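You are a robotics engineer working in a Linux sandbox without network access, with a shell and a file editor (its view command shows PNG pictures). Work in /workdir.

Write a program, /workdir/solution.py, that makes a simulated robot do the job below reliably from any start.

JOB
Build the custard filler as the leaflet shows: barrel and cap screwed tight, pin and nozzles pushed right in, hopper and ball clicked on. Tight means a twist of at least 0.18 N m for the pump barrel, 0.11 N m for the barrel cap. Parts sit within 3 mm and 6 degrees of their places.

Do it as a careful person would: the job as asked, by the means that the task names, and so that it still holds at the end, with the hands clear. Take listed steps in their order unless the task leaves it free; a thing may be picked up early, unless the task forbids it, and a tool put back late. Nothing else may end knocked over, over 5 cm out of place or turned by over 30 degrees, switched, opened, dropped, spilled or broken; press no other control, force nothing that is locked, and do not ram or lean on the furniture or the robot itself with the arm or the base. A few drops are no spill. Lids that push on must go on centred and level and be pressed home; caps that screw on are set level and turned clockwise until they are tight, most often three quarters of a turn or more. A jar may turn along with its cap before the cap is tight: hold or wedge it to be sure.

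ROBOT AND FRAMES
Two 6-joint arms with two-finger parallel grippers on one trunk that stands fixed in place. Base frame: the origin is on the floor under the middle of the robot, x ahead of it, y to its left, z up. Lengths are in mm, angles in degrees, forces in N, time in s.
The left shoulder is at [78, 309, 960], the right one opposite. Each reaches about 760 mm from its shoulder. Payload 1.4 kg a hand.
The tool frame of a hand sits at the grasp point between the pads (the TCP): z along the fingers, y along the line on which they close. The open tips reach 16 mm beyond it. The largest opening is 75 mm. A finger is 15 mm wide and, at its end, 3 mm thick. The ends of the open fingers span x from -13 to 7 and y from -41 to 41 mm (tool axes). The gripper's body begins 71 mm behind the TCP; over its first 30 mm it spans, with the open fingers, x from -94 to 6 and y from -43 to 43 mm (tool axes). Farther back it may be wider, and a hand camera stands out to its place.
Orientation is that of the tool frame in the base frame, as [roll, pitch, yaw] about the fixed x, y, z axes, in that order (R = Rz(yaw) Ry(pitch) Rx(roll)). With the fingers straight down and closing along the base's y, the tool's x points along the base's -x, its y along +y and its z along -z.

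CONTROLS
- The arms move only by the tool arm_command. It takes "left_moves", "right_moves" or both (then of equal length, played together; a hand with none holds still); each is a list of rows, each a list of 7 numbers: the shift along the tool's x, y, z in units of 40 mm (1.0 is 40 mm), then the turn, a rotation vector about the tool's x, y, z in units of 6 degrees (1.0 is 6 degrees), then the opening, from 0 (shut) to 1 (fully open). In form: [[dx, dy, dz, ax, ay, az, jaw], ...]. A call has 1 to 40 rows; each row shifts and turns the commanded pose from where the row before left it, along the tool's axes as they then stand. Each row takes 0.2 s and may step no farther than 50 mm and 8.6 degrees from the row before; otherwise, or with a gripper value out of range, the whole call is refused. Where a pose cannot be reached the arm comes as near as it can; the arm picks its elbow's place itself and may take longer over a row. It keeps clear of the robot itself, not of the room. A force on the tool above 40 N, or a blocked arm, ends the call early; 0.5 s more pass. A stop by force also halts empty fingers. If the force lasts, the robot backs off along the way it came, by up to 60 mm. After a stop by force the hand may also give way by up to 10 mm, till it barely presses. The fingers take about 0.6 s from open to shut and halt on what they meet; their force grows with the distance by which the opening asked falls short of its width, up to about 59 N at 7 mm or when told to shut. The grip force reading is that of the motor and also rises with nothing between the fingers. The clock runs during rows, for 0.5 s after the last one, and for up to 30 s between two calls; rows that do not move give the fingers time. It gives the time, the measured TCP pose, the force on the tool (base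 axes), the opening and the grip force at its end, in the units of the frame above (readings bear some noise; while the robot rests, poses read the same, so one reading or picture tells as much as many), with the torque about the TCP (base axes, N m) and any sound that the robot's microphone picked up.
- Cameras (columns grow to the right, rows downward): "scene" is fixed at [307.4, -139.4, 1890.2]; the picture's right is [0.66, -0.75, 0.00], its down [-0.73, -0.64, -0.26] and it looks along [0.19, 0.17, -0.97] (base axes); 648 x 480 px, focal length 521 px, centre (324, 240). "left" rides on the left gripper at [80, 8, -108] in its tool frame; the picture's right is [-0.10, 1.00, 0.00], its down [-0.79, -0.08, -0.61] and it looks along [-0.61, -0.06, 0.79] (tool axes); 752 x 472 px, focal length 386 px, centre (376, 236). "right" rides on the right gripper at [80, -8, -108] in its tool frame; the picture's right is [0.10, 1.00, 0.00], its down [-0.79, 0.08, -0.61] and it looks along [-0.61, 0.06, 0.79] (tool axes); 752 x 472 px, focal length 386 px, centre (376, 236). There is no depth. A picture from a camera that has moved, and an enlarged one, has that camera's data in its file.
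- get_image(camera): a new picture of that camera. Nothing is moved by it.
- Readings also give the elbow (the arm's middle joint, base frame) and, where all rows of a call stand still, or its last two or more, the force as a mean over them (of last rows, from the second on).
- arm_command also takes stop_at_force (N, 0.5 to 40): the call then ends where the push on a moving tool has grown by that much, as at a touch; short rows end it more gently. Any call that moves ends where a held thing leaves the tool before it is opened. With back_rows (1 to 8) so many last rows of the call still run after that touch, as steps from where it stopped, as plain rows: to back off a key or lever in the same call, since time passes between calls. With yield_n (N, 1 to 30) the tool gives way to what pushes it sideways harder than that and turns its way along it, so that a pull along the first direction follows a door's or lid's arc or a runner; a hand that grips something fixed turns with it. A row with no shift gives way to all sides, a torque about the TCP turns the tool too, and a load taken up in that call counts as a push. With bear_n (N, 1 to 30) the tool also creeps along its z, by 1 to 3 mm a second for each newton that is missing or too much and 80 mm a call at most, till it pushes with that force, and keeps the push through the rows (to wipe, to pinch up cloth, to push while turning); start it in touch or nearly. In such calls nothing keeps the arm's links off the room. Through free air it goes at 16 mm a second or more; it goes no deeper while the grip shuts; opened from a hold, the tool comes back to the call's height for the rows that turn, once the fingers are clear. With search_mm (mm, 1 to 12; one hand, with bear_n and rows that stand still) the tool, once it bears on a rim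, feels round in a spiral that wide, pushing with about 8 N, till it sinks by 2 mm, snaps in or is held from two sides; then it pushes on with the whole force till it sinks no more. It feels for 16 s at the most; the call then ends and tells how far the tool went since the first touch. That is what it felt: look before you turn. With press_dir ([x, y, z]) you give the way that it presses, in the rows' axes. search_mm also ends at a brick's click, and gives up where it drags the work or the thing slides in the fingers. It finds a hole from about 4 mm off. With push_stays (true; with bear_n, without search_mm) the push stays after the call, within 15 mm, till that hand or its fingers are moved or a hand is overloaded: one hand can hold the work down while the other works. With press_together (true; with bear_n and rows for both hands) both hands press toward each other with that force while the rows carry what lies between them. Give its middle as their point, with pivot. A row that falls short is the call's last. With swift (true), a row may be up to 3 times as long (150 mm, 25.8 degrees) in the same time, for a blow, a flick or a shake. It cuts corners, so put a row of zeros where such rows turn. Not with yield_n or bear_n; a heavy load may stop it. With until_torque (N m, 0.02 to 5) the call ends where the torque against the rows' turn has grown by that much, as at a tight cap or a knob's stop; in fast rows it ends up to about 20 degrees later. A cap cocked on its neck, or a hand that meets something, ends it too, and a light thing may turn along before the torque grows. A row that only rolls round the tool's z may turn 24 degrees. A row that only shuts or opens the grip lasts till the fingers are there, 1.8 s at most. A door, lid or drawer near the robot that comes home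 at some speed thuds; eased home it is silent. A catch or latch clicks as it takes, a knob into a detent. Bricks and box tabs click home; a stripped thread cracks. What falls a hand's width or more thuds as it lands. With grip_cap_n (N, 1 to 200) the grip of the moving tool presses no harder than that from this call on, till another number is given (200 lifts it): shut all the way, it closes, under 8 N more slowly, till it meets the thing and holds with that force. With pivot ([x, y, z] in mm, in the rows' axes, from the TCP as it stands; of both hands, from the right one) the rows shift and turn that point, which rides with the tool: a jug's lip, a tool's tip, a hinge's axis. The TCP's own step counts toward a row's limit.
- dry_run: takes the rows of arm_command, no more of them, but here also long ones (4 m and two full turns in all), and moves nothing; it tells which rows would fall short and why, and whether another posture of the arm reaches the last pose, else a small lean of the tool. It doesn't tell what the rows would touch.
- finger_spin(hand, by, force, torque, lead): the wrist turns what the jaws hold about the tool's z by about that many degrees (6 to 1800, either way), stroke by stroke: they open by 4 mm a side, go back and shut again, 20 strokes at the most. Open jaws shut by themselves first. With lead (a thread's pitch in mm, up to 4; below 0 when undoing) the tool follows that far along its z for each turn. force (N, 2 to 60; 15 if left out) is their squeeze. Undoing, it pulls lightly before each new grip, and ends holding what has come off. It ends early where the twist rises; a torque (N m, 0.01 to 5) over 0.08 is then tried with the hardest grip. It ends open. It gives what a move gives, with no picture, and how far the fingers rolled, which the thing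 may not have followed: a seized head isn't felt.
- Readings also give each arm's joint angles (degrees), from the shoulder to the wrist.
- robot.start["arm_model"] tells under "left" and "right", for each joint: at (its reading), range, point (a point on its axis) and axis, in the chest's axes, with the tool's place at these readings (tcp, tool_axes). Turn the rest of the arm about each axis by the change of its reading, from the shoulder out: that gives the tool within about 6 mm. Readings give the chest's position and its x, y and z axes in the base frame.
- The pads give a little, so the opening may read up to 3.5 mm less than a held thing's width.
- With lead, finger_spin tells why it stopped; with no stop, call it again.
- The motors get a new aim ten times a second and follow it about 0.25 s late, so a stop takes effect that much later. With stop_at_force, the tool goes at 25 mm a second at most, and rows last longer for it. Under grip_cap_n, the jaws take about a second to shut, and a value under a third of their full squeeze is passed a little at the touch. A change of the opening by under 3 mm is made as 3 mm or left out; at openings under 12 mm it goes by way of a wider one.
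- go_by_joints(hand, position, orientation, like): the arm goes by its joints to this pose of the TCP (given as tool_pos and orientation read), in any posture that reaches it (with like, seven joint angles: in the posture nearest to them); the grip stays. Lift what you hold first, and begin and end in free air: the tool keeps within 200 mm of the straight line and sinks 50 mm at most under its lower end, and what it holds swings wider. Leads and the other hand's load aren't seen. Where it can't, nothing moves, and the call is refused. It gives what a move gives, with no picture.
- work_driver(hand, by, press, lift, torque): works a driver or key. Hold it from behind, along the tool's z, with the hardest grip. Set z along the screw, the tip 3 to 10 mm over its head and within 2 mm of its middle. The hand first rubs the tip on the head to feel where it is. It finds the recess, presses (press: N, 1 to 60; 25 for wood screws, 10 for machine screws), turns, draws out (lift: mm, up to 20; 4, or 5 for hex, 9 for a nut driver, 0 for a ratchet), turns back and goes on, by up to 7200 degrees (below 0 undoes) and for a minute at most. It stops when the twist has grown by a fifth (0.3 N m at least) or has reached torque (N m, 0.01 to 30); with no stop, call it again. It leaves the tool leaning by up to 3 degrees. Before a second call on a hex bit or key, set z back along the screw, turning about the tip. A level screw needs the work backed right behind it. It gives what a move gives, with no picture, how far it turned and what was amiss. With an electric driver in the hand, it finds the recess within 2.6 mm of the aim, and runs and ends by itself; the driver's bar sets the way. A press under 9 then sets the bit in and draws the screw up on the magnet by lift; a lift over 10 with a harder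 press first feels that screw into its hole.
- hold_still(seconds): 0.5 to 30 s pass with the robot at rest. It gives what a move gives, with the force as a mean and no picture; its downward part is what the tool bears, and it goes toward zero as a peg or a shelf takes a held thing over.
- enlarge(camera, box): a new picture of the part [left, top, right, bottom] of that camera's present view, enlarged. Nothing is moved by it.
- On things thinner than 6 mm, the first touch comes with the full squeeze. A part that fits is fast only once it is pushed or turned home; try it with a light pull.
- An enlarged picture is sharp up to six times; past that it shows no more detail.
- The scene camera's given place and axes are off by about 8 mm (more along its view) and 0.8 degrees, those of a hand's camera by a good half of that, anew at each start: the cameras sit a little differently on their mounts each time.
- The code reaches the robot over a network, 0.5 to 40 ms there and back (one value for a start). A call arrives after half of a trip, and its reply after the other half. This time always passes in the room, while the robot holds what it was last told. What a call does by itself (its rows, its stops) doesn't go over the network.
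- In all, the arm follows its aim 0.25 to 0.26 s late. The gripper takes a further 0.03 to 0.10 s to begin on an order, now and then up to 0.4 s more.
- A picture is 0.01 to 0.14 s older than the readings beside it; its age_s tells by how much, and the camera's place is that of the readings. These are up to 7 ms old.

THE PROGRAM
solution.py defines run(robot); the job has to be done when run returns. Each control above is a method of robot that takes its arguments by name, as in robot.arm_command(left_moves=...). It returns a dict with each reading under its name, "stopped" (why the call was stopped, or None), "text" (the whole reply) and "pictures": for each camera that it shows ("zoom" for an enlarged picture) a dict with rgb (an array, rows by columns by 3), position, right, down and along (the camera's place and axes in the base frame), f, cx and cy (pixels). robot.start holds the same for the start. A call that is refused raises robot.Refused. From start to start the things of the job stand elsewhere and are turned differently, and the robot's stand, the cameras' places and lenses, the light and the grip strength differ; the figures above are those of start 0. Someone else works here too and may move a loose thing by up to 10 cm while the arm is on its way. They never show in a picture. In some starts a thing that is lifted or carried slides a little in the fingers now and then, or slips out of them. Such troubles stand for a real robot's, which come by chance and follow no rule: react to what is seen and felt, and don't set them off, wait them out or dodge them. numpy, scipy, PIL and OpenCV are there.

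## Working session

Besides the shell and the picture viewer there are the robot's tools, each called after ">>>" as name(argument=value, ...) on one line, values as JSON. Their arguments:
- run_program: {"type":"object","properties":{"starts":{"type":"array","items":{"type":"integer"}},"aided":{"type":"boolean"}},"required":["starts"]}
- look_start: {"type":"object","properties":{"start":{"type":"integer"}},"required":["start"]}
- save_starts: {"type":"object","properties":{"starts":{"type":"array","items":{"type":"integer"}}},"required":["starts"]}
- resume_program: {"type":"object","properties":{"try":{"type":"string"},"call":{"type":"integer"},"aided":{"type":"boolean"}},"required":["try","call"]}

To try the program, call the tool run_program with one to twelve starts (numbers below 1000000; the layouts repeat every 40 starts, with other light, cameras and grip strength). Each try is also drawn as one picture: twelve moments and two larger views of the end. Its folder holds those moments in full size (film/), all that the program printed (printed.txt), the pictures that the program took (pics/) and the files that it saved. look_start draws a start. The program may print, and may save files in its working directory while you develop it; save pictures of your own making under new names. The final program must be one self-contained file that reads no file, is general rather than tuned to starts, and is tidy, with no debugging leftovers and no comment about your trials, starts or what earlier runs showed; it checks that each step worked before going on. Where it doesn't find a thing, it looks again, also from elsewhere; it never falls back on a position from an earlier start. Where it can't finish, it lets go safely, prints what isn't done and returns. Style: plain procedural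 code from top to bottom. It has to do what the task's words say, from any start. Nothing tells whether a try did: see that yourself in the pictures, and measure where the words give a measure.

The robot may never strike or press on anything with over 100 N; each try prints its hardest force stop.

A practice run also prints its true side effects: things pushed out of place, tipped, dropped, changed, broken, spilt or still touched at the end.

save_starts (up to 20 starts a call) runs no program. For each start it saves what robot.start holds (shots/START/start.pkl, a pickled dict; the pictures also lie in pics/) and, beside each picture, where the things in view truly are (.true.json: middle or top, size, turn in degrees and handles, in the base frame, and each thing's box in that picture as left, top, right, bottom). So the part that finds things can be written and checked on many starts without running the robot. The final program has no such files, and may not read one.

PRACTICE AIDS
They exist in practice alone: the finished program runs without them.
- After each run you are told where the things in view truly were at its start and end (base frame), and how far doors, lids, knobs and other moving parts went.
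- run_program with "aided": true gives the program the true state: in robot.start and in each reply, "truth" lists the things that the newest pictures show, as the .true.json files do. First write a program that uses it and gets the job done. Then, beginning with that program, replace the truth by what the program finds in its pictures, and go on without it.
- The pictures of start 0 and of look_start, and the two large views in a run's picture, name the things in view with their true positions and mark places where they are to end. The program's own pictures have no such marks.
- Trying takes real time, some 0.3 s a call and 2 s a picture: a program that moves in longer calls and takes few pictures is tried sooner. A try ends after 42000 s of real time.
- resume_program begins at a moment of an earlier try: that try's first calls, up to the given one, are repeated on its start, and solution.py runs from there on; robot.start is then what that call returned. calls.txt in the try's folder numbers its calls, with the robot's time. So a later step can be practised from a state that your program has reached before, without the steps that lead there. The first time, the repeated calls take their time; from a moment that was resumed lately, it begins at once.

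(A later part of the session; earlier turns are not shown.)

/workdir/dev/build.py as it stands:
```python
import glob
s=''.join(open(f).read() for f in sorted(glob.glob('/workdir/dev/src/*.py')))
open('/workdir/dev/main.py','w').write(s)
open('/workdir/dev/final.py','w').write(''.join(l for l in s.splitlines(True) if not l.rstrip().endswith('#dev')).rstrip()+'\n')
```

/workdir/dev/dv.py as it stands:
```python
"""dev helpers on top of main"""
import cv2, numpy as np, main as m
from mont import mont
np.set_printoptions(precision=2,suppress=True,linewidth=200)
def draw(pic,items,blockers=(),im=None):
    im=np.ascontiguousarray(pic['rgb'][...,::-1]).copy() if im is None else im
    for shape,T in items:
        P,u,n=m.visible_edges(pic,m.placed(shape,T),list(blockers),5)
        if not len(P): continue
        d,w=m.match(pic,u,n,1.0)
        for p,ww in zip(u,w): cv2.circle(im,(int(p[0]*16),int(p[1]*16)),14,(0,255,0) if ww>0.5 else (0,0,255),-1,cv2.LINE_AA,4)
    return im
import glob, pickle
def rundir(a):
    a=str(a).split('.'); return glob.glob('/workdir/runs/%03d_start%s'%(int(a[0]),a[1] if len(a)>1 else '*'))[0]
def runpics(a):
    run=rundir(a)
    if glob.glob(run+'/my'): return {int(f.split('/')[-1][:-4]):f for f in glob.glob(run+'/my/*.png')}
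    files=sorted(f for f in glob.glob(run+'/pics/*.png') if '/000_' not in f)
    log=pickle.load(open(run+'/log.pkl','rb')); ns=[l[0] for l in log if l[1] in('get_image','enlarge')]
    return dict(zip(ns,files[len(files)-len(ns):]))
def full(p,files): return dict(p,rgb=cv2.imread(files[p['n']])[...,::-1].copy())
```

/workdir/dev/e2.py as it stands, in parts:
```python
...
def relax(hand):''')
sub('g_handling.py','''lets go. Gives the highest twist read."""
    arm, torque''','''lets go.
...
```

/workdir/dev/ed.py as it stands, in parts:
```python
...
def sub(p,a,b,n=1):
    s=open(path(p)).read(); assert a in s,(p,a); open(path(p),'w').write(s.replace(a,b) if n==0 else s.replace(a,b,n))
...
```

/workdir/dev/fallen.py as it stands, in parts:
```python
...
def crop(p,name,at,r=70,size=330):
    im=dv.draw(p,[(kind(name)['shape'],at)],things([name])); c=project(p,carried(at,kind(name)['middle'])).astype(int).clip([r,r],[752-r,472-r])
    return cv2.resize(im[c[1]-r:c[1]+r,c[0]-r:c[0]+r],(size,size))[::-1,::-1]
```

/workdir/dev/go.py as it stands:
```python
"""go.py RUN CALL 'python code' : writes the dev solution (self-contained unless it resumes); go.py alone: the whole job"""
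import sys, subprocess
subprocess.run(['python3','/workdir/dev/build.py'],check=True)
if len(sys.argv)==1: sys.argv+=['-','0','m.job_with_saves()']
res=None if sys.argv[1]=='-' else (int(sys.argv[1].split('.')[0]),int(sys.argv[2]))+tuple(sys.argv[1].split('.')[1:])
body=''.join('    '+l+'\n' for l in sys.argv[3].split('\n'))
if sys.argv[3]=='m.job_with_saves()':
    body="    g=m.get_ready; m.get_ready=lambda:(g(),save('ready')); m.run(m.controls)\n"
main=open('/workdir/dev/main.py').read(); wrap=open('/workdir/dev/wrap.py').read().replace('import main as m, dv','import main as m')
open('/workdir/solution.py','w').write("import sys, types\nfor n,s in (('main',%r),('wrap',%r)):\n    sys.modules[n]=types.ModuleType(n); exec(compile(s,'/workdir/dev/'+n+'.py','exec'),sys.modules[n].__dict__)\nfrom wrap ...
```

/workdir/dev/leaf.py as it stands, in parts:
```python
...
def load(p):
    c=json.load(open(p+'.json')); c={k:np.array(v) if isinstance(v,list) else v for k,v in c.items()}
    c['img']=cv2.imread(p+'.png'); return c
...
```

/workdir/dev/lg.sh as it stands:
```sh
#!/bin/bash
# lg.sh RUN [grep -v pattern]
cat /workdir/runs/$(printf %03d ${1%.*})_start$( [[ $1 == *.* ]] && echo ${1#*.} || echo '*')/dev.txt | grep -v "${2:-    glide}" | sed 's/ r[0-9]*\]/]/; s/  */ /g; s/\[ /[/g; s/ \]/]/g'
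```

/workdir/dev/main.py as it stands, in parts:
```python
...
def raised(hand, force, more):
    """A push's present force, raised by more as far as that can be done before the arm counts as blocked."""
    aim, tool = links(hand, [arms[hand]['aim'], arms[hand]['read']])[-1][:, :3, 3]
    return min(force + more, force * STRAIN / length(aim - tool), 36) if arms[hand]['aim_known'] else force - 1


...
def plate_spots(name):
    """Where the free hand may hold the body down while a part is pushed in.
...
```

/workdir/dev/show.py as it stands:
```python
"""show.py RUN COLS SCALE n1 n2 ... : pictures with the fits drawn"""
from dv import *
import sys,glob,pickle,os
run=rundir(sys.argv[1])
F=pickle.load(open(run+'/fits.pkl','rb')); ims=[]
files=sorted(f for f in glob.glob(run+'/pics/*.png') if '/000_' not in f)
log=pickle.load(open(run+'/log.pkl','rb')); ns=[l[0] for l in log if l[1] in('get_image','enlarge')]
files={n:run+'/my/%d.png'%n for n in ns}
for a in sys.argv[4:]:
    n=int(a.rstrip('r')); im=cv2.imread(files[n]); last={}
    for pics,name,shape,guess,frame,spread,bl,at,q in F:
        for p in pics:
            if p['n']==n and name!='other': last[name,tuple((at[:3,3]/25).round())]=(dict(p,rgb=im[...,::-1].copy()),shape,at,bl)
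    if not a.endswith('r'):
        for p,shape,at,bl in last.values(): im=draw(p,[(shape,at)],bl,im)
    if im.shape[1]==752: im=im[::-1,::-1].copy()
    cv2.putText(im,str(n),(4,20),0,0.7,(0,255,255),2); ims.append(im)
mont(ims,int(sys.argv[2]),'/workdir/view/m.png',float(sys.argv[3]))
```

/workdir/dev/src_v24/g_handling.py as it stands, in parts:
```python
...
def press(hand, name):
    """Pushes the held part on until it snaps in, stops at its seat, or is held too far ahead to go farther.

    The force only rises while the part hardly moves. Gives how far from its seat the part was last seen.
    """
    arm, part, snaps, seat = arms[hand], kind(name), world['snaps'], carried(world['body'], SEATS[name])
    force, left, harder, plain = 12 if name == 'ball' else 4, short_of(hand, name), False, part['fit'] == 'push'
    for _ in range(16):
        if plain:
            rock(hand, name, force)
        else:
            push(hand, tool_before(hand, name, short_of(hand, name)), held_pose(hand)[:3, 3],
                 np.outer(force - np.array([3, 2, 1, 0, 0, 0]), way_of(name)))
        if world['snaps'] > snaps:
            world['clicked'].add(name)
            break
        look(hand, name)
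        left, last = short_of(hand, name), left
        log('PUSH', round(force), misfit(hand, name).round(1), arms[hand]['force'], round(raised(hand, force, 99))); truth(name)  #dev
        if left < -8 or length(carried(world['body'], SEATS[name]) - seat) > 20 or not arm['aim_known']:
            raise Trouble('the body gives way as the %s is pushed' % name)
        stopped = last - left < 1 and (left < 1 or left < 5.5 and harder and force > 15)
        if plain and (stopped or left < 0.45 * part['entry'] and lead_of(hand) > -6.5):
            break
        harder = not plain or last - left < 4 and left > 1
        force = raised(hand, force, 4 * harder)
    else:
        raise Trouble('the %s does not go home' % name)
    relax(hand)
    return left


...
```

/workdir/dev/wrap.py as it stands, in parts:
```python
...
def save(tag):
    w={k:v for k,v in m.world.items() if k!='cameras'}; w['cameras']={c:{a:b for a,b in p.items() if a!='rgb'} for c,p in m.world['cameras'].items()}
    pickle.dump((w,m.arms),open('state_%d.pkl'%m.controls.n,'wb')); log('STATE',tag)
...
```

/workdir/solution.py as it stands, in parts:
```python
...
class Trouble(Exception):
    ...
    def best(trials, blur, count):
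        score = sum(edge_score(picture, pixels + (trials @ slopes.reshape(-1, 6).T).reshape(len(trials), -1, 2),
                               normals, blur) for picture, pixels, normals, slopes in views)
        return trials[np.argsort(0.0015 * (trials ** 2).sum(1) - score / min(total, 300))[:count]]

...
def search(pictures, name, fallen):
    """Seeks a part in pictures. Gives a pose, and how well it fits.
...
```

```bash
cd /workdir/dev; cp ../solution.py /workdir/dev/final_v24.py; cat > ver.py <<'EOF'
import re,numpy as np,sys
SEAT={'valve cone':[(70,0,82.5),(-80,0,82.5)],'seal ring':[(70,0,65.7),(-80,0,65.7)],'return spring':[(70,0,97)],'piston':[(70,0,148.5)],'dose collar':[(70,0,160)],'pump handle':[(58.5,0,201.5)],'pivot pin':[(0,-2.7,194)],'drip catcher':[(60,-92,21)],'filling nozzle':[(35,-75,43.6),(85,-75,43.6)],'hopper top':[(-80,0,186)],'pump barrel':[(70,0,107)],'barrel cap':[(70,0,144)],'ball grip':[(118.2,0,217)],'custard hopper':[(-80,0,124)]}
for line in open(sys.argv[1]):
    s,t=line.split(':',1)
    it=[(n.strip(),np.array(eval(p))) for n,p in re.findall(r'([a-z ]+?) (\[[^\]]*\])',t)]
    b=it[0][1]; yaw0=float(re.search(r'\] (-?\d+)',t).group(1)); best=None
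    for yaw in np.arange(yaw0-.5,yaw0+.51,.1):   # the yaw is given in whole degrees
        c,sn=np.cos(np.radians(yaw)),np.sin(np.radians(yaw)); R=np.array([[c,-sn,0],[sn,c,0],[0,0,1]])
        e=[(n,min(np.linalg.norm(R.T@(p-b)+[2.5,-45,103]-q) for q in SEAT[n])) for n,p in it[1:]]
        k=sum(x**2 for _,x in e)
        if best is None or k<best[0]: best=k,e
    print(s,[(n,round(x,1)) for n,x in sorted(best[1],key=lambda a:-a[1])[:3]])
EOF
cat > ends.txt <<'EOF'
32: filler body [521,44,855] -91 valve cone [565,-24,834] seal ring [565,-24,818] return spring [567,-24,849] piston [566,-24,900] dose collar [566,-24,912] pump handle [566,-14,953] pivot pin [563,45,945] drip catcher [474,-12,773] filling nozzle [492,11,796] filling nozzle [491,-39,796] hopper top [567,127,938] pump barrel [566,-24,859] barrel cap [566,-24,896] ball grip [565,-74,968] custard hopper [567,126,876]
33: filler body [514,41,855] -90 valve cone [560,-25,834] seal ring [560,-26,818] return spring [562,-26,849] piston [561,-26,900] dose collar [560,-26,912] pump handle [561,-14,953] pivot pin [556,44,945] drip catcher [469,-16,773] filling nozzle [486,8,796] filling nozzle [486,-42,796] hopper top [559,124,938] pump barrel [560,-26,859] barrel cap [560,-26,896] ball grip [562,-74,968] custard hopper [559,124,876]
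34: filler body [519,40,855] -89 valve cone [564,-26,834] seal ring [564,-27,818] seal ring [562,123,818] return spring [565,-26,849] piston [565,-27,900] dose collar [565,-28,912] pump handle [565,-16,953] pivot pin [561,43,945] drip catcher [474,-17,773] filling nozzle [491,-43,796] filling nozzle [490,7,796] hopper top [564,123,938] pump barrel [564,-27,859] barrel cap [564,-27,896] ball grip [566,-76,968]
35: filler body [515,39,855] -90 valve cone [560,-28,834] seal ring [560,-28,818] return spring [561,-28,849] piston [561,-28,900] dose collar [561,-28,912] pump handle [561,-17,953] pivot pin [557,42,945] drip catcher [470,-18,773] filling nozzle [486,7,796] filling nozzle [487,-44,796] hopper top [560,122,938] pump barrel [561,-28,859] barrel cap [561,-28,896] ball grip [561,-77,968] custard hopper [560,122,876]
36: filler body [467,-20,855] -91 seal ring [510,-88,818] valve cone [510,-88,834] return spring [510,-88,849] piston [510,-88,900] dose collar [510,-88,912] pump handle [511,-76,953] pivot pin [508,-18,945] drip catcher [419,-76,773] filling nozzle [436,-101,796] filling nozzle [437,-51,796] hopper top [514,62,938] pump barrel [510,-88,859] barrel cap [510,-88,896] ball grip [510,-136,968] custard hopper [513,62,876]
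37: filler body [504,31,855] -91 seal ring [548,-36,818] valve cone [549,-36,834] seal ring [550,113,818] return spring [549,-36,849] piston [547,-37,900] dose collar [548,-37,912] pump handle [548,-26,953] pivot pin [546,33,945] drip catcher [457,-25,773] filling nozzle [473,-51,796] filling nozzle [474,-1,796] hopper top [550,112,938] pump barrel [548,-37,859] barrel cap [548,-37,896] ball grip [547,-85,968]
38: filler body [513,49,855] -89 seal ring [560,-18,818] valve cone [559,-18,834] return spring [557,-19,849] piston [559,-18,900] dose collar [559,-18,912] pump handle [558,-6,953] pivot pin [554,52,945] drip catcher [468,-10,773] filling nozzle [484,-34,796] filling nozzle [485,16,796] hopper top [558,132,938] pump barrel [559,-18,859] barrel cap [559,-18,896] ball grip [559,-66,968] custard hopper [557,132,876]
39: filler body [467,-10,855] -91 valve cone [512,-77,834] seal ring [512,-77,818] return spring [510,-78,849] piston [512,-79,900] dose collar [512,-78,912] pump handle [511,-67,953] pivot pin [509,-8,945] drip catcher [421,-66,773] filling nozzle [437,-92,796] filling nozzle [438,-42,796] hopper top [515,72,938] pump barrel [512,-78,859] barrel cap [512,-78,896] ball grip [510,-126,968] custard hopper [514,72,876]
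EOF
python3 ver.py ends.txt; python3 - <<'EOF'
from PIL import Image
import glob
W=Image.new('RGB',(1280,800))
for k,r in enumerate(sorted(glob.glob('/workdir/runs/09[78]_*'))):
    im=Image.open(sorted(glob.glob(r+'/film/*'))[-1]).crop((50,0,590,400)).resize((320,237)); 
    im=Image.open(sorted(glob.glob(r+'/film/*'))[-1]).crop((160,0,480,400))
    W.paste(im,(k%4*320,k//4*400))
W.save('/workdir/view/m.png')
EOF
```

```text
32 [('ball grip', np.float64(2.2)), ('pump handle', np.float64(1.8)), ('return spring', np.float64(1.6))]
33 [('return spring', np.float64(2.4)), ('ball grip', np.float64(2.2)), ('filling nozzle', np.float64(1.8))]
34 [('drip catcher', np.float64(1.7)), ('ball grip', np.float64(1.4)), ('valve cone', np.float64(1.3))]
35 [('drip catcher', np.float64(1.8)), ('filling nozzle', np.float64(1.4)), ('ball grip', np.float64(1.2))]
36 [('pivot pin', np.float64(1.7)), ('filling nozzle', np.float64(1.2)), ('ball grip', np.float64(1.2))]
37 [('valve cone', np.float64(1.4)), ('return spring', np.float64(1.3)), ('piston', np.float64(1.3))]
38 [('return spring', np.float64(2.1)), ('filling nozzle', np.float64(1.7)), ('pivot pin', np.float64(1.6))]
39 [('hopper top', np.float64(2.1)), ('drip catcher', np.float64(1.9)), ('filling nozzle', np.float64(1.4))]
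```

View /workdir/view/m.png

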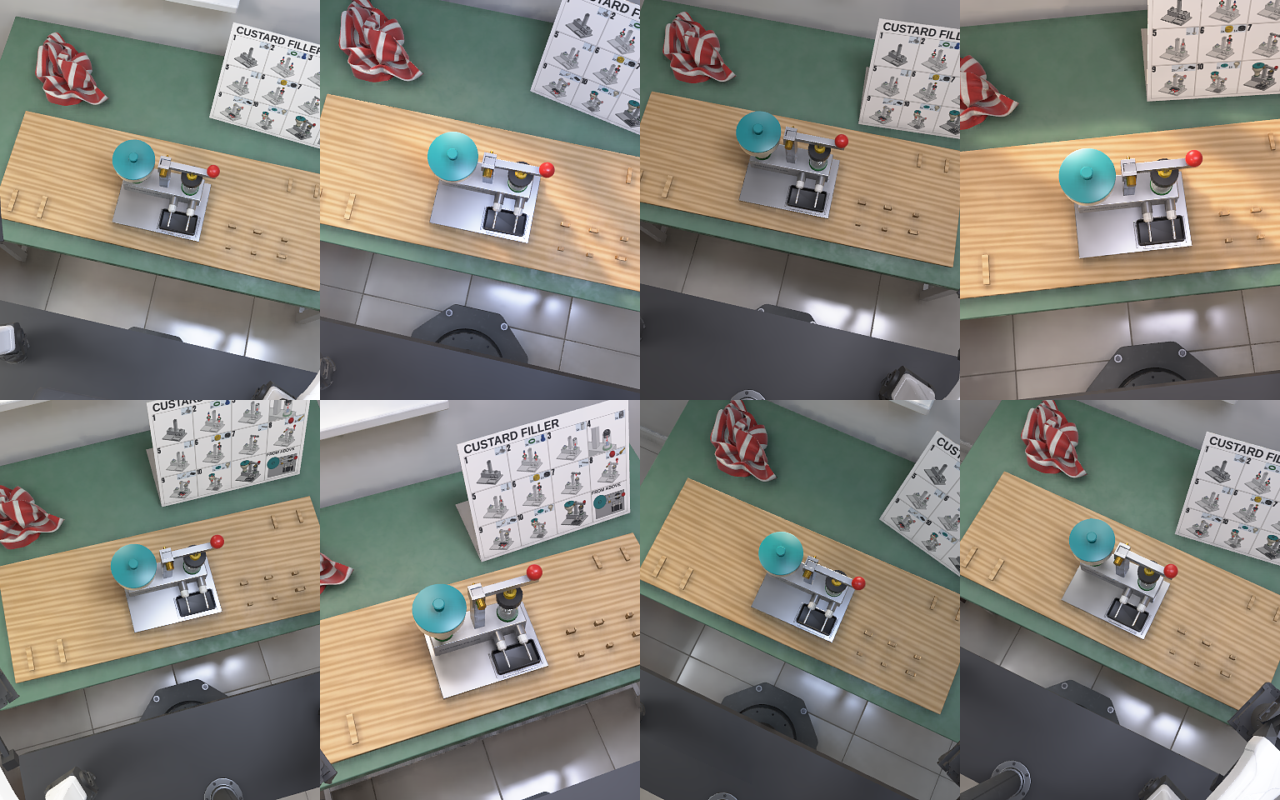

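```bash
cd /workdir/dev; python3 go.py 94.150 967 "log('DONE',world['done']); m.get_ready=lambda:None; d=dict(world); m.build(); m.stand_back(); print(world['done'])"; tail -4 ../solution.py; python3 - <<'EOF'
import pickle
w,a=pickle.load(open('/workdir/runs/094_start150/state_967.pkl','rb')); print(w['done'], list(w['fitted']))
EOF
```

```text
def job():
    log('DONE',world['done']); m.get_ready=lambda:None; d=dict(world); m.build(); m.stand_back(); print(world['done'])
def run(robot):
    begin(robot,(94, 967, '150')); guarded(job)
['ring 1', 'ring 2', 'cone 1', 'cone 2', 'barrel', 'spring', 'piston', 'cap', 'collar', 'handle', 'pin'] ['ring 1', 'ring 2', 'cone 1', 'cone 2', 'barrel', 'spring', 'piston', 'cap', 'collar', 'handle', 'pin']
```

>>> resume_program(try="094_start150", call=967)

```text
start 150: the program ran to its end; ended at 1817 s after 447 calls; force stops 0; side effects: none; picture: runs/099_start150/film.png
truly, at the start (base frame, mm): filler body middle [338.0, 389.0, 855.0], turned -44.0 degrees; valve cone middle [102.0, 501.0, 764.0], turned -44.0 degrees; seal ring middle [-13.0, 613.0, 763.0], turned -44.0 degrees; valve cone middle [145.0, 459.0, 764.0], turned -44.0 degrees; seal ring middle [48.0, 553.0, 763.0], turned -44.0 degrees; return spring middle [511.0, 290.0, 767.0], turned -44.0 degrees; piston middle [186.0, 544.0, 788.0], turned -44.0 degrees; dose collar middle [561.0, 241.0, 759.0], turned -44.0 degrees; pump handle middle [699.0, 224.0, 776.0], turned -44.0 degrees; pivot pin middle [554.0, 112.0, 772.0], turned -44.0 degrees; drip catcher middle [592.0, 330.0, 761.0], turned -44.0 degrees; filling nozzle middle [448.0, 211.0, 772.0], turned -44.0 degrees; filling nozzle middle [498.0, 162.0, 772.0],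 turned -44.0 degrees; hopper top middle [249.0, 637.0, 767.0], turned -44.0 degrees; pump barrel middle [57.0, 670.0, 789.0], turned -44.0 degrees; barrel cap middle [122.0, 607.0, 761.0], turned -44.0 degrees
truly, at the end (base frame, mm): filler body middle [378.0, 407.0, 855.0], turned -26.0 degrees; seal ring middle [324.0, 483.0, 818.0], turned -37.0 degrees; valve cone middle [458.0, 417.0, 834.0], turned 81.0 degrees; seal ring middle [458.0, 417.0, 818.0], turned -15.0 degrees; return spring middle [458.0, 419.0, 849.0], turned 16.0 degrees; piston middle [458.0, 417.0, 900.0], turned -80.0 degrees; dose collar middle [458.0, 417.0, 912.0], turned -14.0 degrees; pump handle middle [448.0, 422.0, 953.0], turned -26.0 degrees; pivot pin middle [394.0, 445.0, 945.0], turned -27.0 degrees; drip catcher middle [406.0, 339.0, 773.0], turned -26.0 degrees; filling nozzle middle [438.0, 344.0, 796.0], turned -27.0 degrees; filling nozzle middle [394.0, 366.0, 796.0], turned -26.0 degrees; hopper top middle [323.0, 484.0, 938.0], turned -38.0 degrees; pump barrel middle [458.0, 417.0, 859.0], turned -19.0 degrees; barrel cap middle [458.0, 417.0, 896.0], turned -78.0 degrees; ball grip middle [501.0, 396.0, 968.0], turned 58.0 degrees
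['ring 1', 'ring 2', 'cone 1', 'cone 2', 'barrel', 'spring', 'piston', 'cap', 'collar', 'handle', 'pin', 'ball', 'tray', 'nozzle 1', 'nozzle 2', 'hopper', 'lid']
```

```bash
cd /workdir/dev; cp final_v24.py ../solution.py; ./lg.sh 99.150 cat | grep -v "fit \|runup\|trim\|glide\|search\|look \|rock " | cut -c1-170 | head -150
```

```text
[967 1302s] DONE ['ring 1', 'ring 2', 'cone 1', 'cone 2', 'barrel', 'spring', 'piston', 'cap', 'collar', 'handle', 'pin']
[967 1302s] grasp ball left tilt 30 1.68 True
[977 1316s] pick miss [-1.6 -0.1 -1.2 -0.1 -0.2 0.1]
[979 1317s] gap 30.2 for 32 [-2.2 -0.1 -1.6 -0.1 -0.2 0.1]
[982 1320s] pinch ball [0.3 5.7 0.]
[998 1340s] dip 0.0 [-0.6 -1.1 13.1 -2.4 2.2 -0.3]
[1011 1352s] dip 0.0 [-0.1 0.1 9.4 -2.3 2.9 -0.4]
[1014 1353s] STATE entered ball
[1015 1355s] feed -0.5 [-1. 1.5 0.4 -2. -0.6 -0.1] [3.4 -0.3 1.4]
[1019 1358s] PUSH 12 [-0.4 0.4 0.1 -2.4 -2.7 -0.6] [0.94 -0.19 11.38] 36
[1020 1360s] SOUND heard: snap
[1024 1362s] centre [0.4 -0.2 1.7]
[1027 1366s] STATE ball
[1027 1366s] grasp tray left tilt 22 1.61 True
[1038 1379s] pick miss [1. 0.9 -0.7 -0.1 0.2 0.2]
[1040 1381s] gap 2.2 for 2.4 [0.3 -0.1 -0.9 0.2 0.1 -0.]
[1043 1384s] pinch tray [-0.4 -0.3 -0.2]
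[1067 1417s] dip 0.0 [0.3 -0.1 5.8 3.4 -4. -0.6]
[1068 1418s] wipe [-0.3 -1.2 8.7 5.7 -5.8 -0.1]
[1069 1421s] straight [-0.8 -1. -0.9 0.5 -0.2 0.2]
[1072 1422s] STATE entered tray
[1074 1422s] centre [0.8 1.4 0.1]
[1080 1427s] SEATED tray 0.77 [2. 0.7 -1.9 0.2 -0.3 0.2] verr 
[1080 1427s] STATE tray
[1080 1427s] grasp nozzle 1 left tilt 46 3.09 True
[1090 1440s] pick miss [0.2 0.5 -0.8 -0.2 0.1 0.4]
[1092 1441s] gap 19.2 for 19.8 [-0.2 -0.1 -0.9 -0.1 0.1 0.3]
[1095 1444s] pinch nozzle 1 [-0. -1.1 0.2]
[1116 1464s] dip 0.0 [-0.6 -19.8 2.7 -8.6 0.5 -0.7]
[1117 1465s] wipe [-1.1 -20. 3.2 -9. 0.3 -0.4]
[1118 1468s] straight [-1.5 -19.7 0.1 -1.5 0.6 -0.5]
[1121 1469s] STATE entered nozzle 1
[1125 1475s] PUSH 4 [-0.3 -19.4 -0.3 -0.7 0.1 -0.5] [-4.16 -3.13 0.08] 30
[1129 1481s] PUSH 8 [-0.1 -18.4 -0.3 -0.5 0.1 -0.3] [-6.27 -5.51 0.8] 33
[1133 1487s] PUSH 12 [-0.1 -17. 0.1 -0.3 -0.1 -0.1] [-8.94 -8.17 -0.72] 34
[1137 1494s] PUSH 16 [0.1 -14.8 0. 0. -0. -0.1] [-11.51 -8.81 -3.01] 35
[1141 1500s] PUSH 20 [-0. -9.8 0.1 0.3 -0.4 0.2] [-10.9 -11.36 -3.69] 35
[1145 1506s] PUSH 20 [0.1 -4.6 -0. 0.7 -0.7 0.4] [-11.64 -10.63 -4.31] 35
[1149 1512s] PUSH 20 [-0.1 -0.2 0.3 0. -0.5 0.5] [-13.46 -9.28 -3.81] 35
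[1153 1518s] PUSH 20 [-0. 0.8 0.1 0.1 -0.1 -0.] [-15.79 -13.56 0.08] 33
[1157 1524s] PUSH 20 [0. 0.8 0.2 0.1 -0.1 -0.] [-15.05 -14.11 0.11] 33
[1164 1530s] SEATED nozzle 1 0.63 [0.1 -1.1 0.5 -0.3 -0. 0.1] verr 
[1164 1530s] STATE nozzle 1
[1164 1530s] grasp nozzle 2 left tilt 46 3.22 True
[1175 1544s] pick miss [2.6 1.9 0.5 -0.3 -0.1 0.6]
[1177 1546s] gap 19.2 for 19.8 [1.5 -0.1 0.6 0.1 -0.3 0.1]
[1180 1548s] pinch nozzle 2 [-0.1 -1.6 -2.2]
[1191 1560s] dip 0.0 [-0.3 -19.8 3. -8.9 0.8 -0.9]
[1192 1561s] wipe [-1.1 -20.2 3.2 -9. 0.7 -0.6]
[1193 1564s] straight [-1.6 -19.2 -0.3 -1.2 1.1 -1.1]
[1196 1565s] STATE entered nozzle 2
[1200 1571s] PUSH 4 [-0.2 -21.2 0.2 -0.5 0.3 -0.6] [-4.84 -3.39 1.57] 30
[1204 1577s] PUSH 8 [-0.1 -20.1 0.4 -0.5 0.4 -0.6] [-7.97 -6.12 1.16] 34
[1208 1583s] PUSH 12 [-0. -18.4 0.5 -0.2 0.2 -0.3] [-10.47 -6.82 -0.06] 36
[1212 1589s] PUSH 16 [0.1 -14.9 0.5 0.2 0.3 -0.1] [-12.04 -8.87 -0.88] 36
[1216 1595s] PUSH 20 [-0.6 -7.6 -0.4 1. -2. -0.9] [-4.68 -7.75 -8.79] 36
[1220 1601s] PUSH 20 [-0.4 -4.2 -0.1 0.4 -0.5 -0.5] [-9.28 -9.8 -4.37] 36
[1224 1607s] PUSH 24 [-0.1 11.5 0.6 -1.2 -5.3 2.6] [-2.51 -6.35 -14.37] 36
[1224 1607s] TROUBLE the body gives way as the nozzle 2 is pushed 
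[1224 1607s] STATE trouble
[1226 1611s] STATE entered nozzle 2
[1230 1616s] PUSH 4 [-0.2 10.3 0.6 -1.8 -2.2 2.] [-6.41 -4.05 1.61] 30
[1230 1616s] TROUBLE the body gives way as the nozzle 2 is pushed 
[1230 1616s] STATE trouble
[1248 1633s] pick miss [0.7 1. 0.2 -0.3 0.1 0.1]
[1250 1635s] gap 22.7 for 19.8 [0.2 -0.2 0.1 0. 0. -0.2]
[1250 1635s] STATE entered nozzle 2
[1254 1640s] TROUBLE the nozzle 2 has left the fingers 
[1254 1640s] STATE trouble
[1256 1642s] STATE entered nozzle 2
[1260 1648s] PUSH 4 [-1.6 -10.5 2.2 3. 0.7 -2.9] [-4.02 -3.46 1.3] 33
[1264 1654s] PUSH 8 [-0.3 -6.5 2.8 2. 1.2 -3.5] [-7.45 -6.83 4.43] 36
[1281 1670s] pick miss [0.9 -0.6 0.4 0.1 0. 0.1]
[1283 1672s] gap 19.0 for 19.8 [1.5 0.3 0.4 -0. 0.1 0.4]
[1287 1677s] PUSH 4 [-0.3 -7.3 0.1 0. 0.3 -1.6] [-3.9 -4.7 1.28] 36
[1291 1683s] PUSH 8 [0. -6.6 0.1 -0.5 0.2 -0.3] [-6.14 -6.01 0.77] 36
[1295 1689s] PUSH 12 [0.1 -6.4 0.1 -0.4 0.3 -0.5] [-7.53 -10.22 1.57] 36
[1299 1695s] PUSH 16 [0.3 -3.4 0.2 -0.1 -0.2 -0.] [-9.29 -11.12 -0.1] 36
[1303 1701s] PUSH 20 [-0.3 4.4 0.3 0.2 -3.6 -1.7] [-4.37 -8.13 -6.3] 36
[1307 1707s] PUSH 20 [-0.2 5.3 0.4 -0.3 -1.4 -0.1] [-9.41 -14.48 -1.09] 36
[1314 1714s] SEATED nozzle 2 0.63 [0.5 -0.4 0.3 -0.3 -0. -0.7] verr 
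[1314 1714s] STATE nozzle 2
[1314 1714s] grasp hopper left tilt 22 3.39 True
[1324 1730s] pick miss [0.4 1.1 0.3 -0.1 -0.1 0.1]
[1326 1732s] gap 3.6 for 3.4 [0.5 1.2 0.1 -0.1 -0.1 0.1]
[1329 1735s] pinch hopper [0.4 -2.4 0.3]
[1347 1754s] dip 0.0 [-0.8 -1.3 6.9 -1.9 0.9 -0.5]
[1350 1754s] STATE entered hopper
[1351 1756s] feed 0.5 [-0.5 0.9 1.8 0. -0. 0.1] [0.8 1.3 1.4]
[1357 1760s] SEATED hopper 0.61 [0.4 1.8 -0.5 -0.6 0.7 0.1] verr 
[1357 1760s] STATE hopper
[1357 1760s] grasp lid left tilt 22 3.4 True
[1367 1772s] pick miss [2.1 0.4 0.3 0. 0. -0.]
[1369 1774s] gap 22.4 for 23 [1.7 0.4 0.2 0. -0.1 -0.1]
[1372 1776s] pinch lid [0.2 -1.3 -1.1]
[1384 1790s] dip 0.0 [0.2 1.2 3.7 -1.5 1.7 0.2]
[1387 1791s] STATE entered lid
[1388 1793s] feed 0 [-1. -0.9 2.8 0.6 -0.6 0.2] [1.8 0.2 0.9]
[1389 1794s] feed 0 [-1.1 -0.9 2.7 0.6 -0.4 0.] [-1.2 0. -1.1]
[1390 1795s] feed 0 [-1.4 -1.1 2.3 0.4 -0.2 0.1] [0.6 -0.4 2.2]
[1394 1798s] PUSH 4 [-0.9 -0.5 2.2 0. 0.1 -0.] [-0.24 -0.2 4.91] 36
[1398 1801s] PUSH 8 [-0.5 -0.8 2.3 -0. 0. -0.1] [0.56 0.39 9.48] 36
[1402 1804s] PUSH 12 [-0.5 -0.6 2.7 0.2 0. 0.] [-0.02 0.92 13.74] 36
[1403 1806s] SOUND heard: snap
[1410 1811s] SEATED lid 0.69 [-0.6 0.6 0.4 -0.3 -0.1 0.] verr 
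[1410 1811s] STATE lid
```

View /workdir/runs/099_start150/film.png

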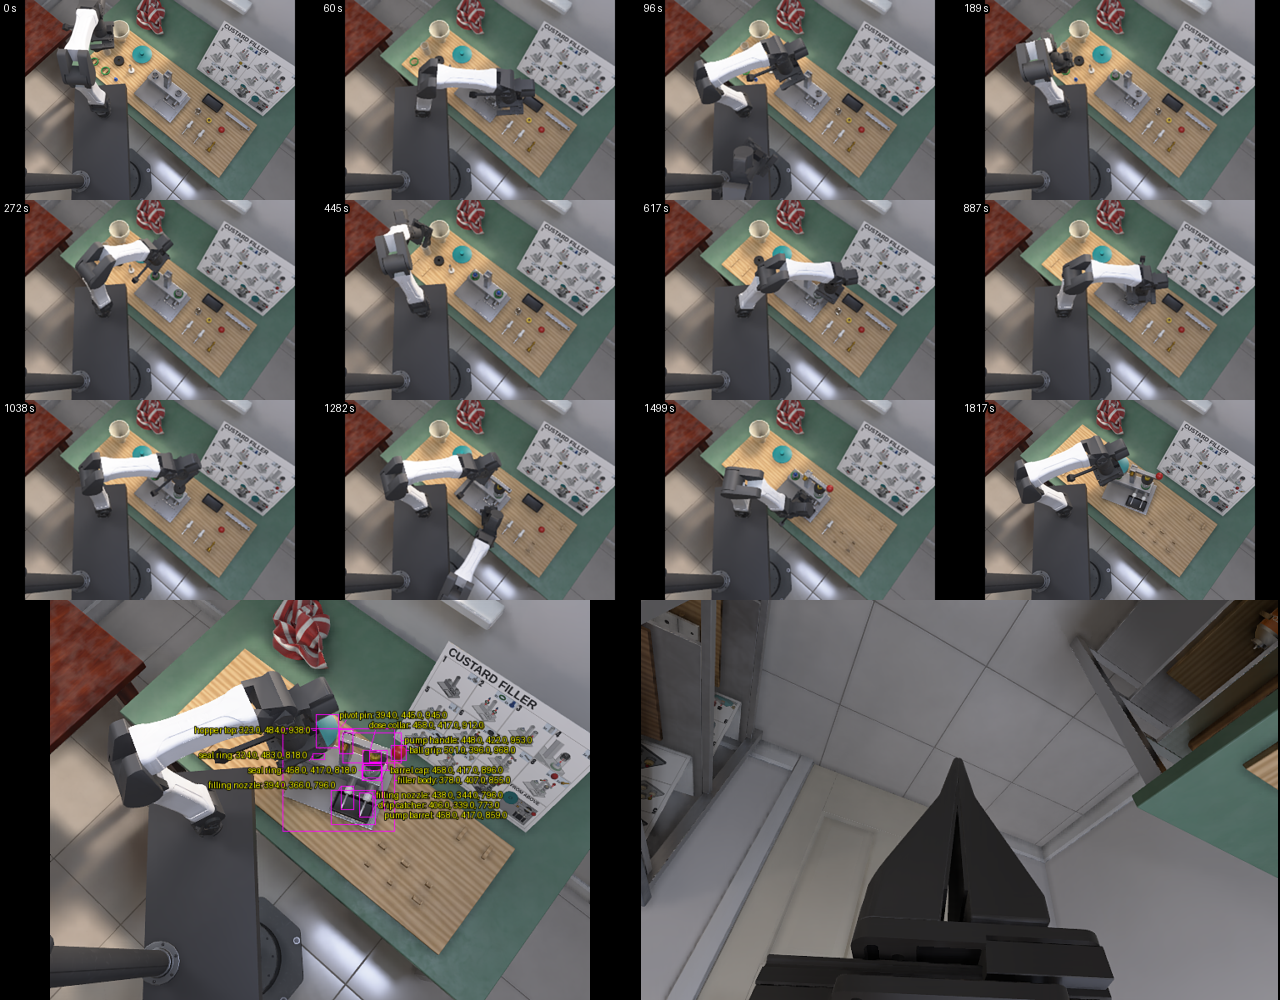

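```bash
cd /workdir/dev; python3 - <<'EOF'
from ed import sub
sub('g_handling.py',"""    for _ in range(16):
        if plain:
""","""    gentle = plain and not plate_spots(name)  # with no hand on it, the body slides under little more than it takes
    for _ in range(32 if gentle else 16):
        if plain:
""")
sub('g_handling.py',"""        harder = not plain or last - left < 4 and left > 1
        force = raised(hand, force, 4 * harder)
""","""        harder = not plain or last - left < (1.2 if gentle else 4) and left > 1
        force = raised(hand, force, (2 if gentle and force > 10 else 4) * harder)
""")
EOF
python3 go.py 94.150 967 "world['done']+=['hopper','lid']; m.build(); m.stand_back(); print(world['done'])"
```

```text
(no output)
```

>>> resume_program(try="094_start150", call=967)

```text
start 150: the program ran to its end; ended at 1699 s after 322 calls; force stops 4, the hardest at 58 N; side effects: cf dish is still touched; cf nozzle0 is still touched; picture: runs/100_start150/film.png
truly, at the start (base frame, mm): filler body middle [338.0, 389.0, 855.0], turned -44.0 degrees; valve cone middle [102.0, 501.0, 764.0], turned -44.0 degrees; seal ring middle [-13.0, 613.0, 763.0], turned -44.0 degrees; valve cone middle [145.0, 459.0, 764.0], turned -44.0 degrees; seal ring middle [48.0, 553.0, 763.0], turned -44.0 degrees; return spring middle [511.0, 290.0, 767.0], turned -44.0 degrees; piston middle [186.0, 544.0, 788.0], turned -44.0 degrees; dose collar middle [561.0, 241.0, 759.0], turned -44.0 degrees; pump handle middle [699.0, 224.0, 776.0], turned -44.0 degrees; pivot pin middle [554.0, 112.0, 772.0], turned -44.0 degrees; drip catcher middle [592.0, 330.0, 761.0], turned -44.0 degrees; filling nozzle middle [448.0, 211.0, 772.0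], turned -44.0 degrees; filling nozzle middle [498.0, 162.0, 772.0], turned -44.0 degrees; hopper top middle [249.0, 637.0, 767.0], turned -44.0 degrees; pump barrel middle [57.0, 670.0, 789.0], turned -44.0 degrees; barrel cap middle [122.0, 607.0, 761.0], turned -44.0 degrees
truly, at the end (base frame, mm): filler body middle [340.0, 367.0, 881.0], turned -55.0 degrees; valve cone middle [346.0, 511.0, 760.0], turned 128.0 degrees; seal ring middle [292.0, 435.0, 822.0], turned -62.0 degrees; valve cone middle [392.0, 322.0, 831.0], turned 82.0 degrees; seal ring middle [378.0, 311.0, 823.0], turned -47.0 degrees; return spring middle [397.0, 328.0, 841.0], turned -27.0 degrees; piston middle [431.0, 350.0, 874.0], turned -96.0 degrees; dose collar middle [438.0, 355.0, 881.0], turned -50.0 degrees; pump handle middle [458.0, 383.0, 905.0], turned -54.0 degrees; pivot pin middle [416.0, 424.0, 905.0], turned -58.0 degrees; drip catcher middle [298.0, 266.0, 865.0], turned -55.0 degrees; filling nozzle middle [334.0, 260.0, 869.0], turned -44.0 degrees; filling nozzle middle [306.0, 304.0, 867.0], turned -58.0 degrees; hopper top middle [251.0, 639.0, 767.0], turned -44.0 degrees; pump barrel middle [404.0, 330.0, 849.0], turned -50.0 degrees; barrel cap middle [428.0, 347.0, 872.0], turned -93.0 degrees
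ble(trouble)
main.Trouble: the left arm stopped in row 4 (left hand): the force on the tool passed its limit at 49 N (the readings are from after the stop); the commanded pose is now the measured one
```

```bash
cd /workdir/dev; cp final_v24.py ../solution.py; ./lg.sh 100.150 cat | grep "PUSH\|TROUBLE\|SEATED\|STATE\|Error" | cut -c1-150 | head -90
```

```text
[1001 1341s] STATE entered ball
[1006 1345s] PUSH 12 [-0.4 1.1 -0.5 -2.7 -2.2 0.6] [-0.53 -0.19 10.3] 36
[1014 1352s] STATE ball
[1058 1410s] STATE entered tray
[1066 1414s] SEATED tray 0.77 [-0.4 -1.1 0.2 -0.7 -1. -0.6] verr 
[1066 1414s] STATE tray
[1103 1454s] STATE entered nozzle 1
[1107 1460s] PUSH 4 [-0.3 -19.9 -0.3 -0.3 0.1 -0.4] [-5.08 -2.31 1.8] 32
[1111 1466s] PUSH 8 [-0.1 -19. -0.3 -0.1 -0.1 -0.2] [-5.97 -6.46 1.81] 34
[1115 1472s] PUSH 12 [-0.3 -17.4 0.1 -0. -0.1 -0.2] [-9.53 -6.65 -0.35] 35
[1119 1478s] PUSH 12 [-0.1 -16.5 -0.1 0.1 -0.1 0.] [-8.88 -6.61 -0.49] 34
[1123 1484s] PUSH 14 [-0.1 -15.9 -0. 0.1 0. -0.1] [-10.43 -8.42 -1.06] 35
[1127 1490s] PUSH 16 [-0.1 -14.7 0.3 0.1 -0.3 0.1] [-10.42 -8.04 -3.45] 35
[1131 1496s] PUSH 16 [-0.1 -13.7 0.2 -0.1 -0.2 0.1] [-10.7 -9.98 -0.92] 35
[1135 1502s] PUSH 18 [-0.1 -11.5 0.2 0.3 -0.3 0.2] [-12.22 -8.39 -2.04] 35
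[1139 1508s] PUSH 18 [-0.1 -9.4 0.2 0.2 -0.4 0.3] [-11.31 -9.63 -3.82] 35
[1143 1514s] PUSH 18 [0. -7.4 0.1 0.3 -0.4 0.2] [-11.17 -9.28 -2.13] 35
[1147 1520s] PUSH 18 [-0.2 -6.2 0.4 -0. -0.3 0.2] [-11.34 -9.6 -3.79] 34
[1151 1526s] PUSH 18 [0. -3.9 0.1 0.3 -0.5 0.1] [-11.52 -9.63 -2.26] 34
[1155 1532s] PUSH 18 [-0.1 -3. 0.4 0.1 -0.4 0.2] [-11.22 -10.09 -3.06] 34
[1159 1539s] PUSH 20 [-0. -0.9 0.1 0. -0.6 0.4] [-11.89 -10.87 -5.3] 34
[1163 1545s] PUSH 20 [-0.1 0. 0.4 -0. -0.3 0.1] [-11.49 -11.03 -3.45] 34
[1170 1551s] SEATED nozzle 1 0.59 [0.3 -1.3 0.7 -0.2 -0. 0.4] verr 
[1170 1551s] STATE nozzle 1
[1211 1592s] STATE entered nozzle 2
[1215 1598s] PUSH 4 [-0.1 -21. 0.2 -0.3 0.5 -0.4] [-4.45 -2.55 1.15] 32
[1219 1604s] PUSH 8 [0.2 -20.2 0.3 -0.2 0.1 0.1] [-6.22 -5.26 0.08] 35
[1223 1610s] PUSH 12 [0. -18.5 0.6 -0. 0.1 -0.] [-8.23 -8.67 -0.86] 36
[1227 1616s] PUSH 12 [0.1 -18.3 0.6 0. 0.2 -0.] [-9.39 -6.92 0.38] 35
[1231 1622s] PUSH 14 [0.1 -17.7 0.6 0.1 0.3 -0.] [-10.28 -8.3 -0.54] 36
[1235 1628s] PUSH 16 [0. -17.1 0.6 -0.1 0.3 0.] [-11.74 -8.93 -1.21] 36
[1239 1634s] PUSH 18 [0.1 -14.1 -0.2 1.1 -1.9 -0.8] [-6.56 -4.42 -7.96] 36
[1243 1640s] PUSH 18 [-0. -14.1 1. -0.7 -0.1 -0.4] [-11.14 -9.76 -2.73] 36
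[1247 1646s] PUSH 20 [0.4 -8.5 0.6 0.4 -0.1 0.7] [-11.36 -10.26 -4.46] 36
[1251 1652s] PUSH 20 [-0.6 3.9 -0.4 0.8 -1.9 1.2] [-5.85 -6.8 -8.42] 36
[1255 1658s] PUSH 20 [-1. 12.1 -0.2 -0.3 -2.4 1.8] [-8.34 -7.51 -6.8] 36
[1255 1658s] TROUBLE the body gives way as the nozzle 2 is pushed 
[1255 1658s] STATE trouble
[1263 1666s] TROUBLE the body is not to be seen from the seat of the nozzle 2 
[1263 1666s] STATE trouble
[1268 1673s] TROUBLE the left arm stopped in row 10 (left hand): the force on the tool passed its limit at 55 N (the readings are from after the stop)
[1268 1673s] STATE trouble
[1279 1690s] TROUBLE the left arm stopped in row 19 (left hand): the force on the tool passed its limit at 47 N (the readings are from after the stop)
[1279 1690s] STATE trouble
[1284 1694s] TROUBLE the left arm stopped in row 4 (left hand): the force on the tool passed its limit at 58 N (the readings are from after the stop);
[1284 1694s] STATE trouble
[1289 1699s] TROUBLE the left arm stopped in row 4 (left hand): the force on the tool passed its limit at 49 N (the readings are from after the stop);
[1289 1699s] STATE trouble
```

```bash
cd /workdir/dev; ./lg.sh 100.150 cat | awk -F'[][ ]' '$2>=1243 && $2<=1270' | grep -v "runup\|trim" | cut -c1-190; ls ../runs/100_start150/my | sort -n | awk -F. '$1>1240' | tr '\n' ' '; python3 show.py 100.150 3 0.55 1238r 1246r 1250r 1254r 1255r 1262r
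```

```text
[1243 1640s] fit body [1242] q 0.57 d [0.3 2.2 -1.4 -0. -0.3 0.5]
[1243 1640s] fit body [1242, 1243] q 0.60 d [0.3 0.5 -0. 0.6 0.2 0.2]
[1243 1640s] fit nozzle [1243] q 0.55 d [-0. 0. -0. 0. 0. -0.]
[1243 1640s] fit nozzle [1243] q 0.56 d [0.1 0. -0.1 0. 0.2 0.]
[1243 1640s] look nozzle 2 [-0. -14.1 1. -0.7 -0.1 -0.4] verr 
[1243 1640s] PUSH 18 [-0. -14.1 1. -0.7 -0.1 -0.4] [-11.14 -9.76 -2.73] 36
[1244 1645s] rock [0.4 -8. 0.7 0.7 -0.2 0.8]
[1247 1646s] fit body [1246] q 0.63 d [-0.1 0.8 -0. 0.2 -0. 0.1]
[1247 1646s] fit body [1246, 1247] q 0.62 d [0.1 -0.1 0. -0. -0. -0.]
[1247 1646s] fit nozzle [1247] q 0.60 d [-0. 0. -0. 0. 0. -0.]
[1247 1646s] fit nozzle [1247] q 0.61 d [-0. 0. 0.1 -0. 0.2 -0.]
[1247 1646s] look nozzle 2 [0.4 -8.5 0.6 0.4 -0.1 0.7] verr 
[1247 1646s] PUSH 20 [0.4 -8.5 0.6 0.4 -0.1 0.7] [-11.36 -10.26 -4.46] 36
[1248 1651s] rock [3.1 6.4 0.6 1.5 -2. 2.]
[1251 1652s] fit body [1250] q 0.49 d [3.6 -0.4 -0.7 -0.2 -0.1 0.2]
[1251 1652s] fit body [1250, 1251] q 0.50 d [0.5 2.5 1.4 0.5 0.1 0.7]
[1251 1652s] fit nozzle [1251] q 0.55 d [-0. 0. -0. 0. 0. 0.]
[1251 1652s] fit nozzle [1251] q 0.62 d [0.2 0.1 -0.3 0. 0.4 0.]
[1251 1652s] look nozzle 2 [-0.6 3.9 -0.4 0.8 -1.9 1.2] verr 
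[1251 1652s] PUSH 20 [-0.6 3.9 -0.4 0.8 -1.9 1.2] [-5.85 -6.8 -8.42] 36
[1252 1657s] rock [1.7 15.7 -0.2 1.1 -2.3 2.4]
[1255 1658s] fit body [1254] q 0.50 d [2. 2.9 -1.5 -0.5 -0. -0.1]
[1255 1658s] fit body [1254, 1255] q 0.54 d [1.1 0.8 1.1 0.6 0.1 0.7]
[1255 1658s] fit nozzle [1255] q 0.48 d [-0. 0. -0. -0. -0. 0.]
[1255 1658s] fit nozzle [1255] q 0.58 d [-0.1 0. 0.1 0. 1.2 0.]
[1255 1658s] look nozzle 2 [-1. 12.1 -0.2 -0.3 -2.4 1.8] verr 
[1255 1658s] PUSH 20 [-1. 12.1 -0.2 -0.3 -2.4 1.8] [-8.34 -7.51 -6.8] 36
[1255 1658s] TROUBLE the body gives way as the nozzle 2 is pushed 
[1255 1658s] STATE trouble
[1258 1662s] glide [0. -5.7 -1.8 7.5 0. 0.] err [0. -3.34 -1.12 1.32 3.02 -0.06] aim-read [0.1 -3.73 -1.71 1.22 3.39 0.18] 
[1258 1662s] RESYNC [0.1 -3.7 -1.7 1.2 3.4 0.2]
[1263 1666s] fit body [1262] q 0.28 d [-2.7 -3.8 -5.6 0.3 -0. 0.9]
[1263 1666s] fit body [1262, 1263] q 0.21 d [-1.5 -0.3 1.5 0.1 -0.3 -0.3]
[1263 1666s] fit body [1262] q 0.27 d [0.5 -16.5 -6.6 1.1 0.6 1.8]
[1263 1666s] fit body [1262, 1263] q 0.21 d [-0.2 0.6 -0.5 -0. 0.2 0.2]
[1263 1666s] fit body [1262] q 0.28 d [2.7 -17.2 -6.1 0.9 0.5 3.2]
[1263 1666s] fit body [1262, 1263] q 0.22 d [1.2 -0.4 0.9 -0.1 -0.2 -0.1]
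[1263 1666s] TROUBLE the body is not to be seen from the seat of the nozzle 2 
[1263 1666s] STATE trouble
[1266 1670s] glide [0. -5.7 -2.2 7.9 0. 0.] err [0.24 -3.94 -1.43 3.67 1.97 1.41] aim-read [0.5 -4.33 -2.02 3.57 2.58 1.65] 
[1266 1670s] RESYNC [0.5 -4.3 -2. 3.6 2.6 1.7]
[1268 1673s] STOPPED stopped in row 10 (left hand): the force on the tool passed its limit at 55 N (the readings are from after the stop); the commanded pose is now the measured one
[1268 1673s] TROUBLE the left arm stopped in row 10 (left hand): the force on the tool passed its limit at 55 N (the readings are from after the stop); the commanded pose is now the measured
[1268 1673s] STATE trouble
1242.png 1243.png 1246.png 1247.png 1250.png 1251.png 1254.png 1255.png 1262.png 1263.png 1276.png 1277.png 
```

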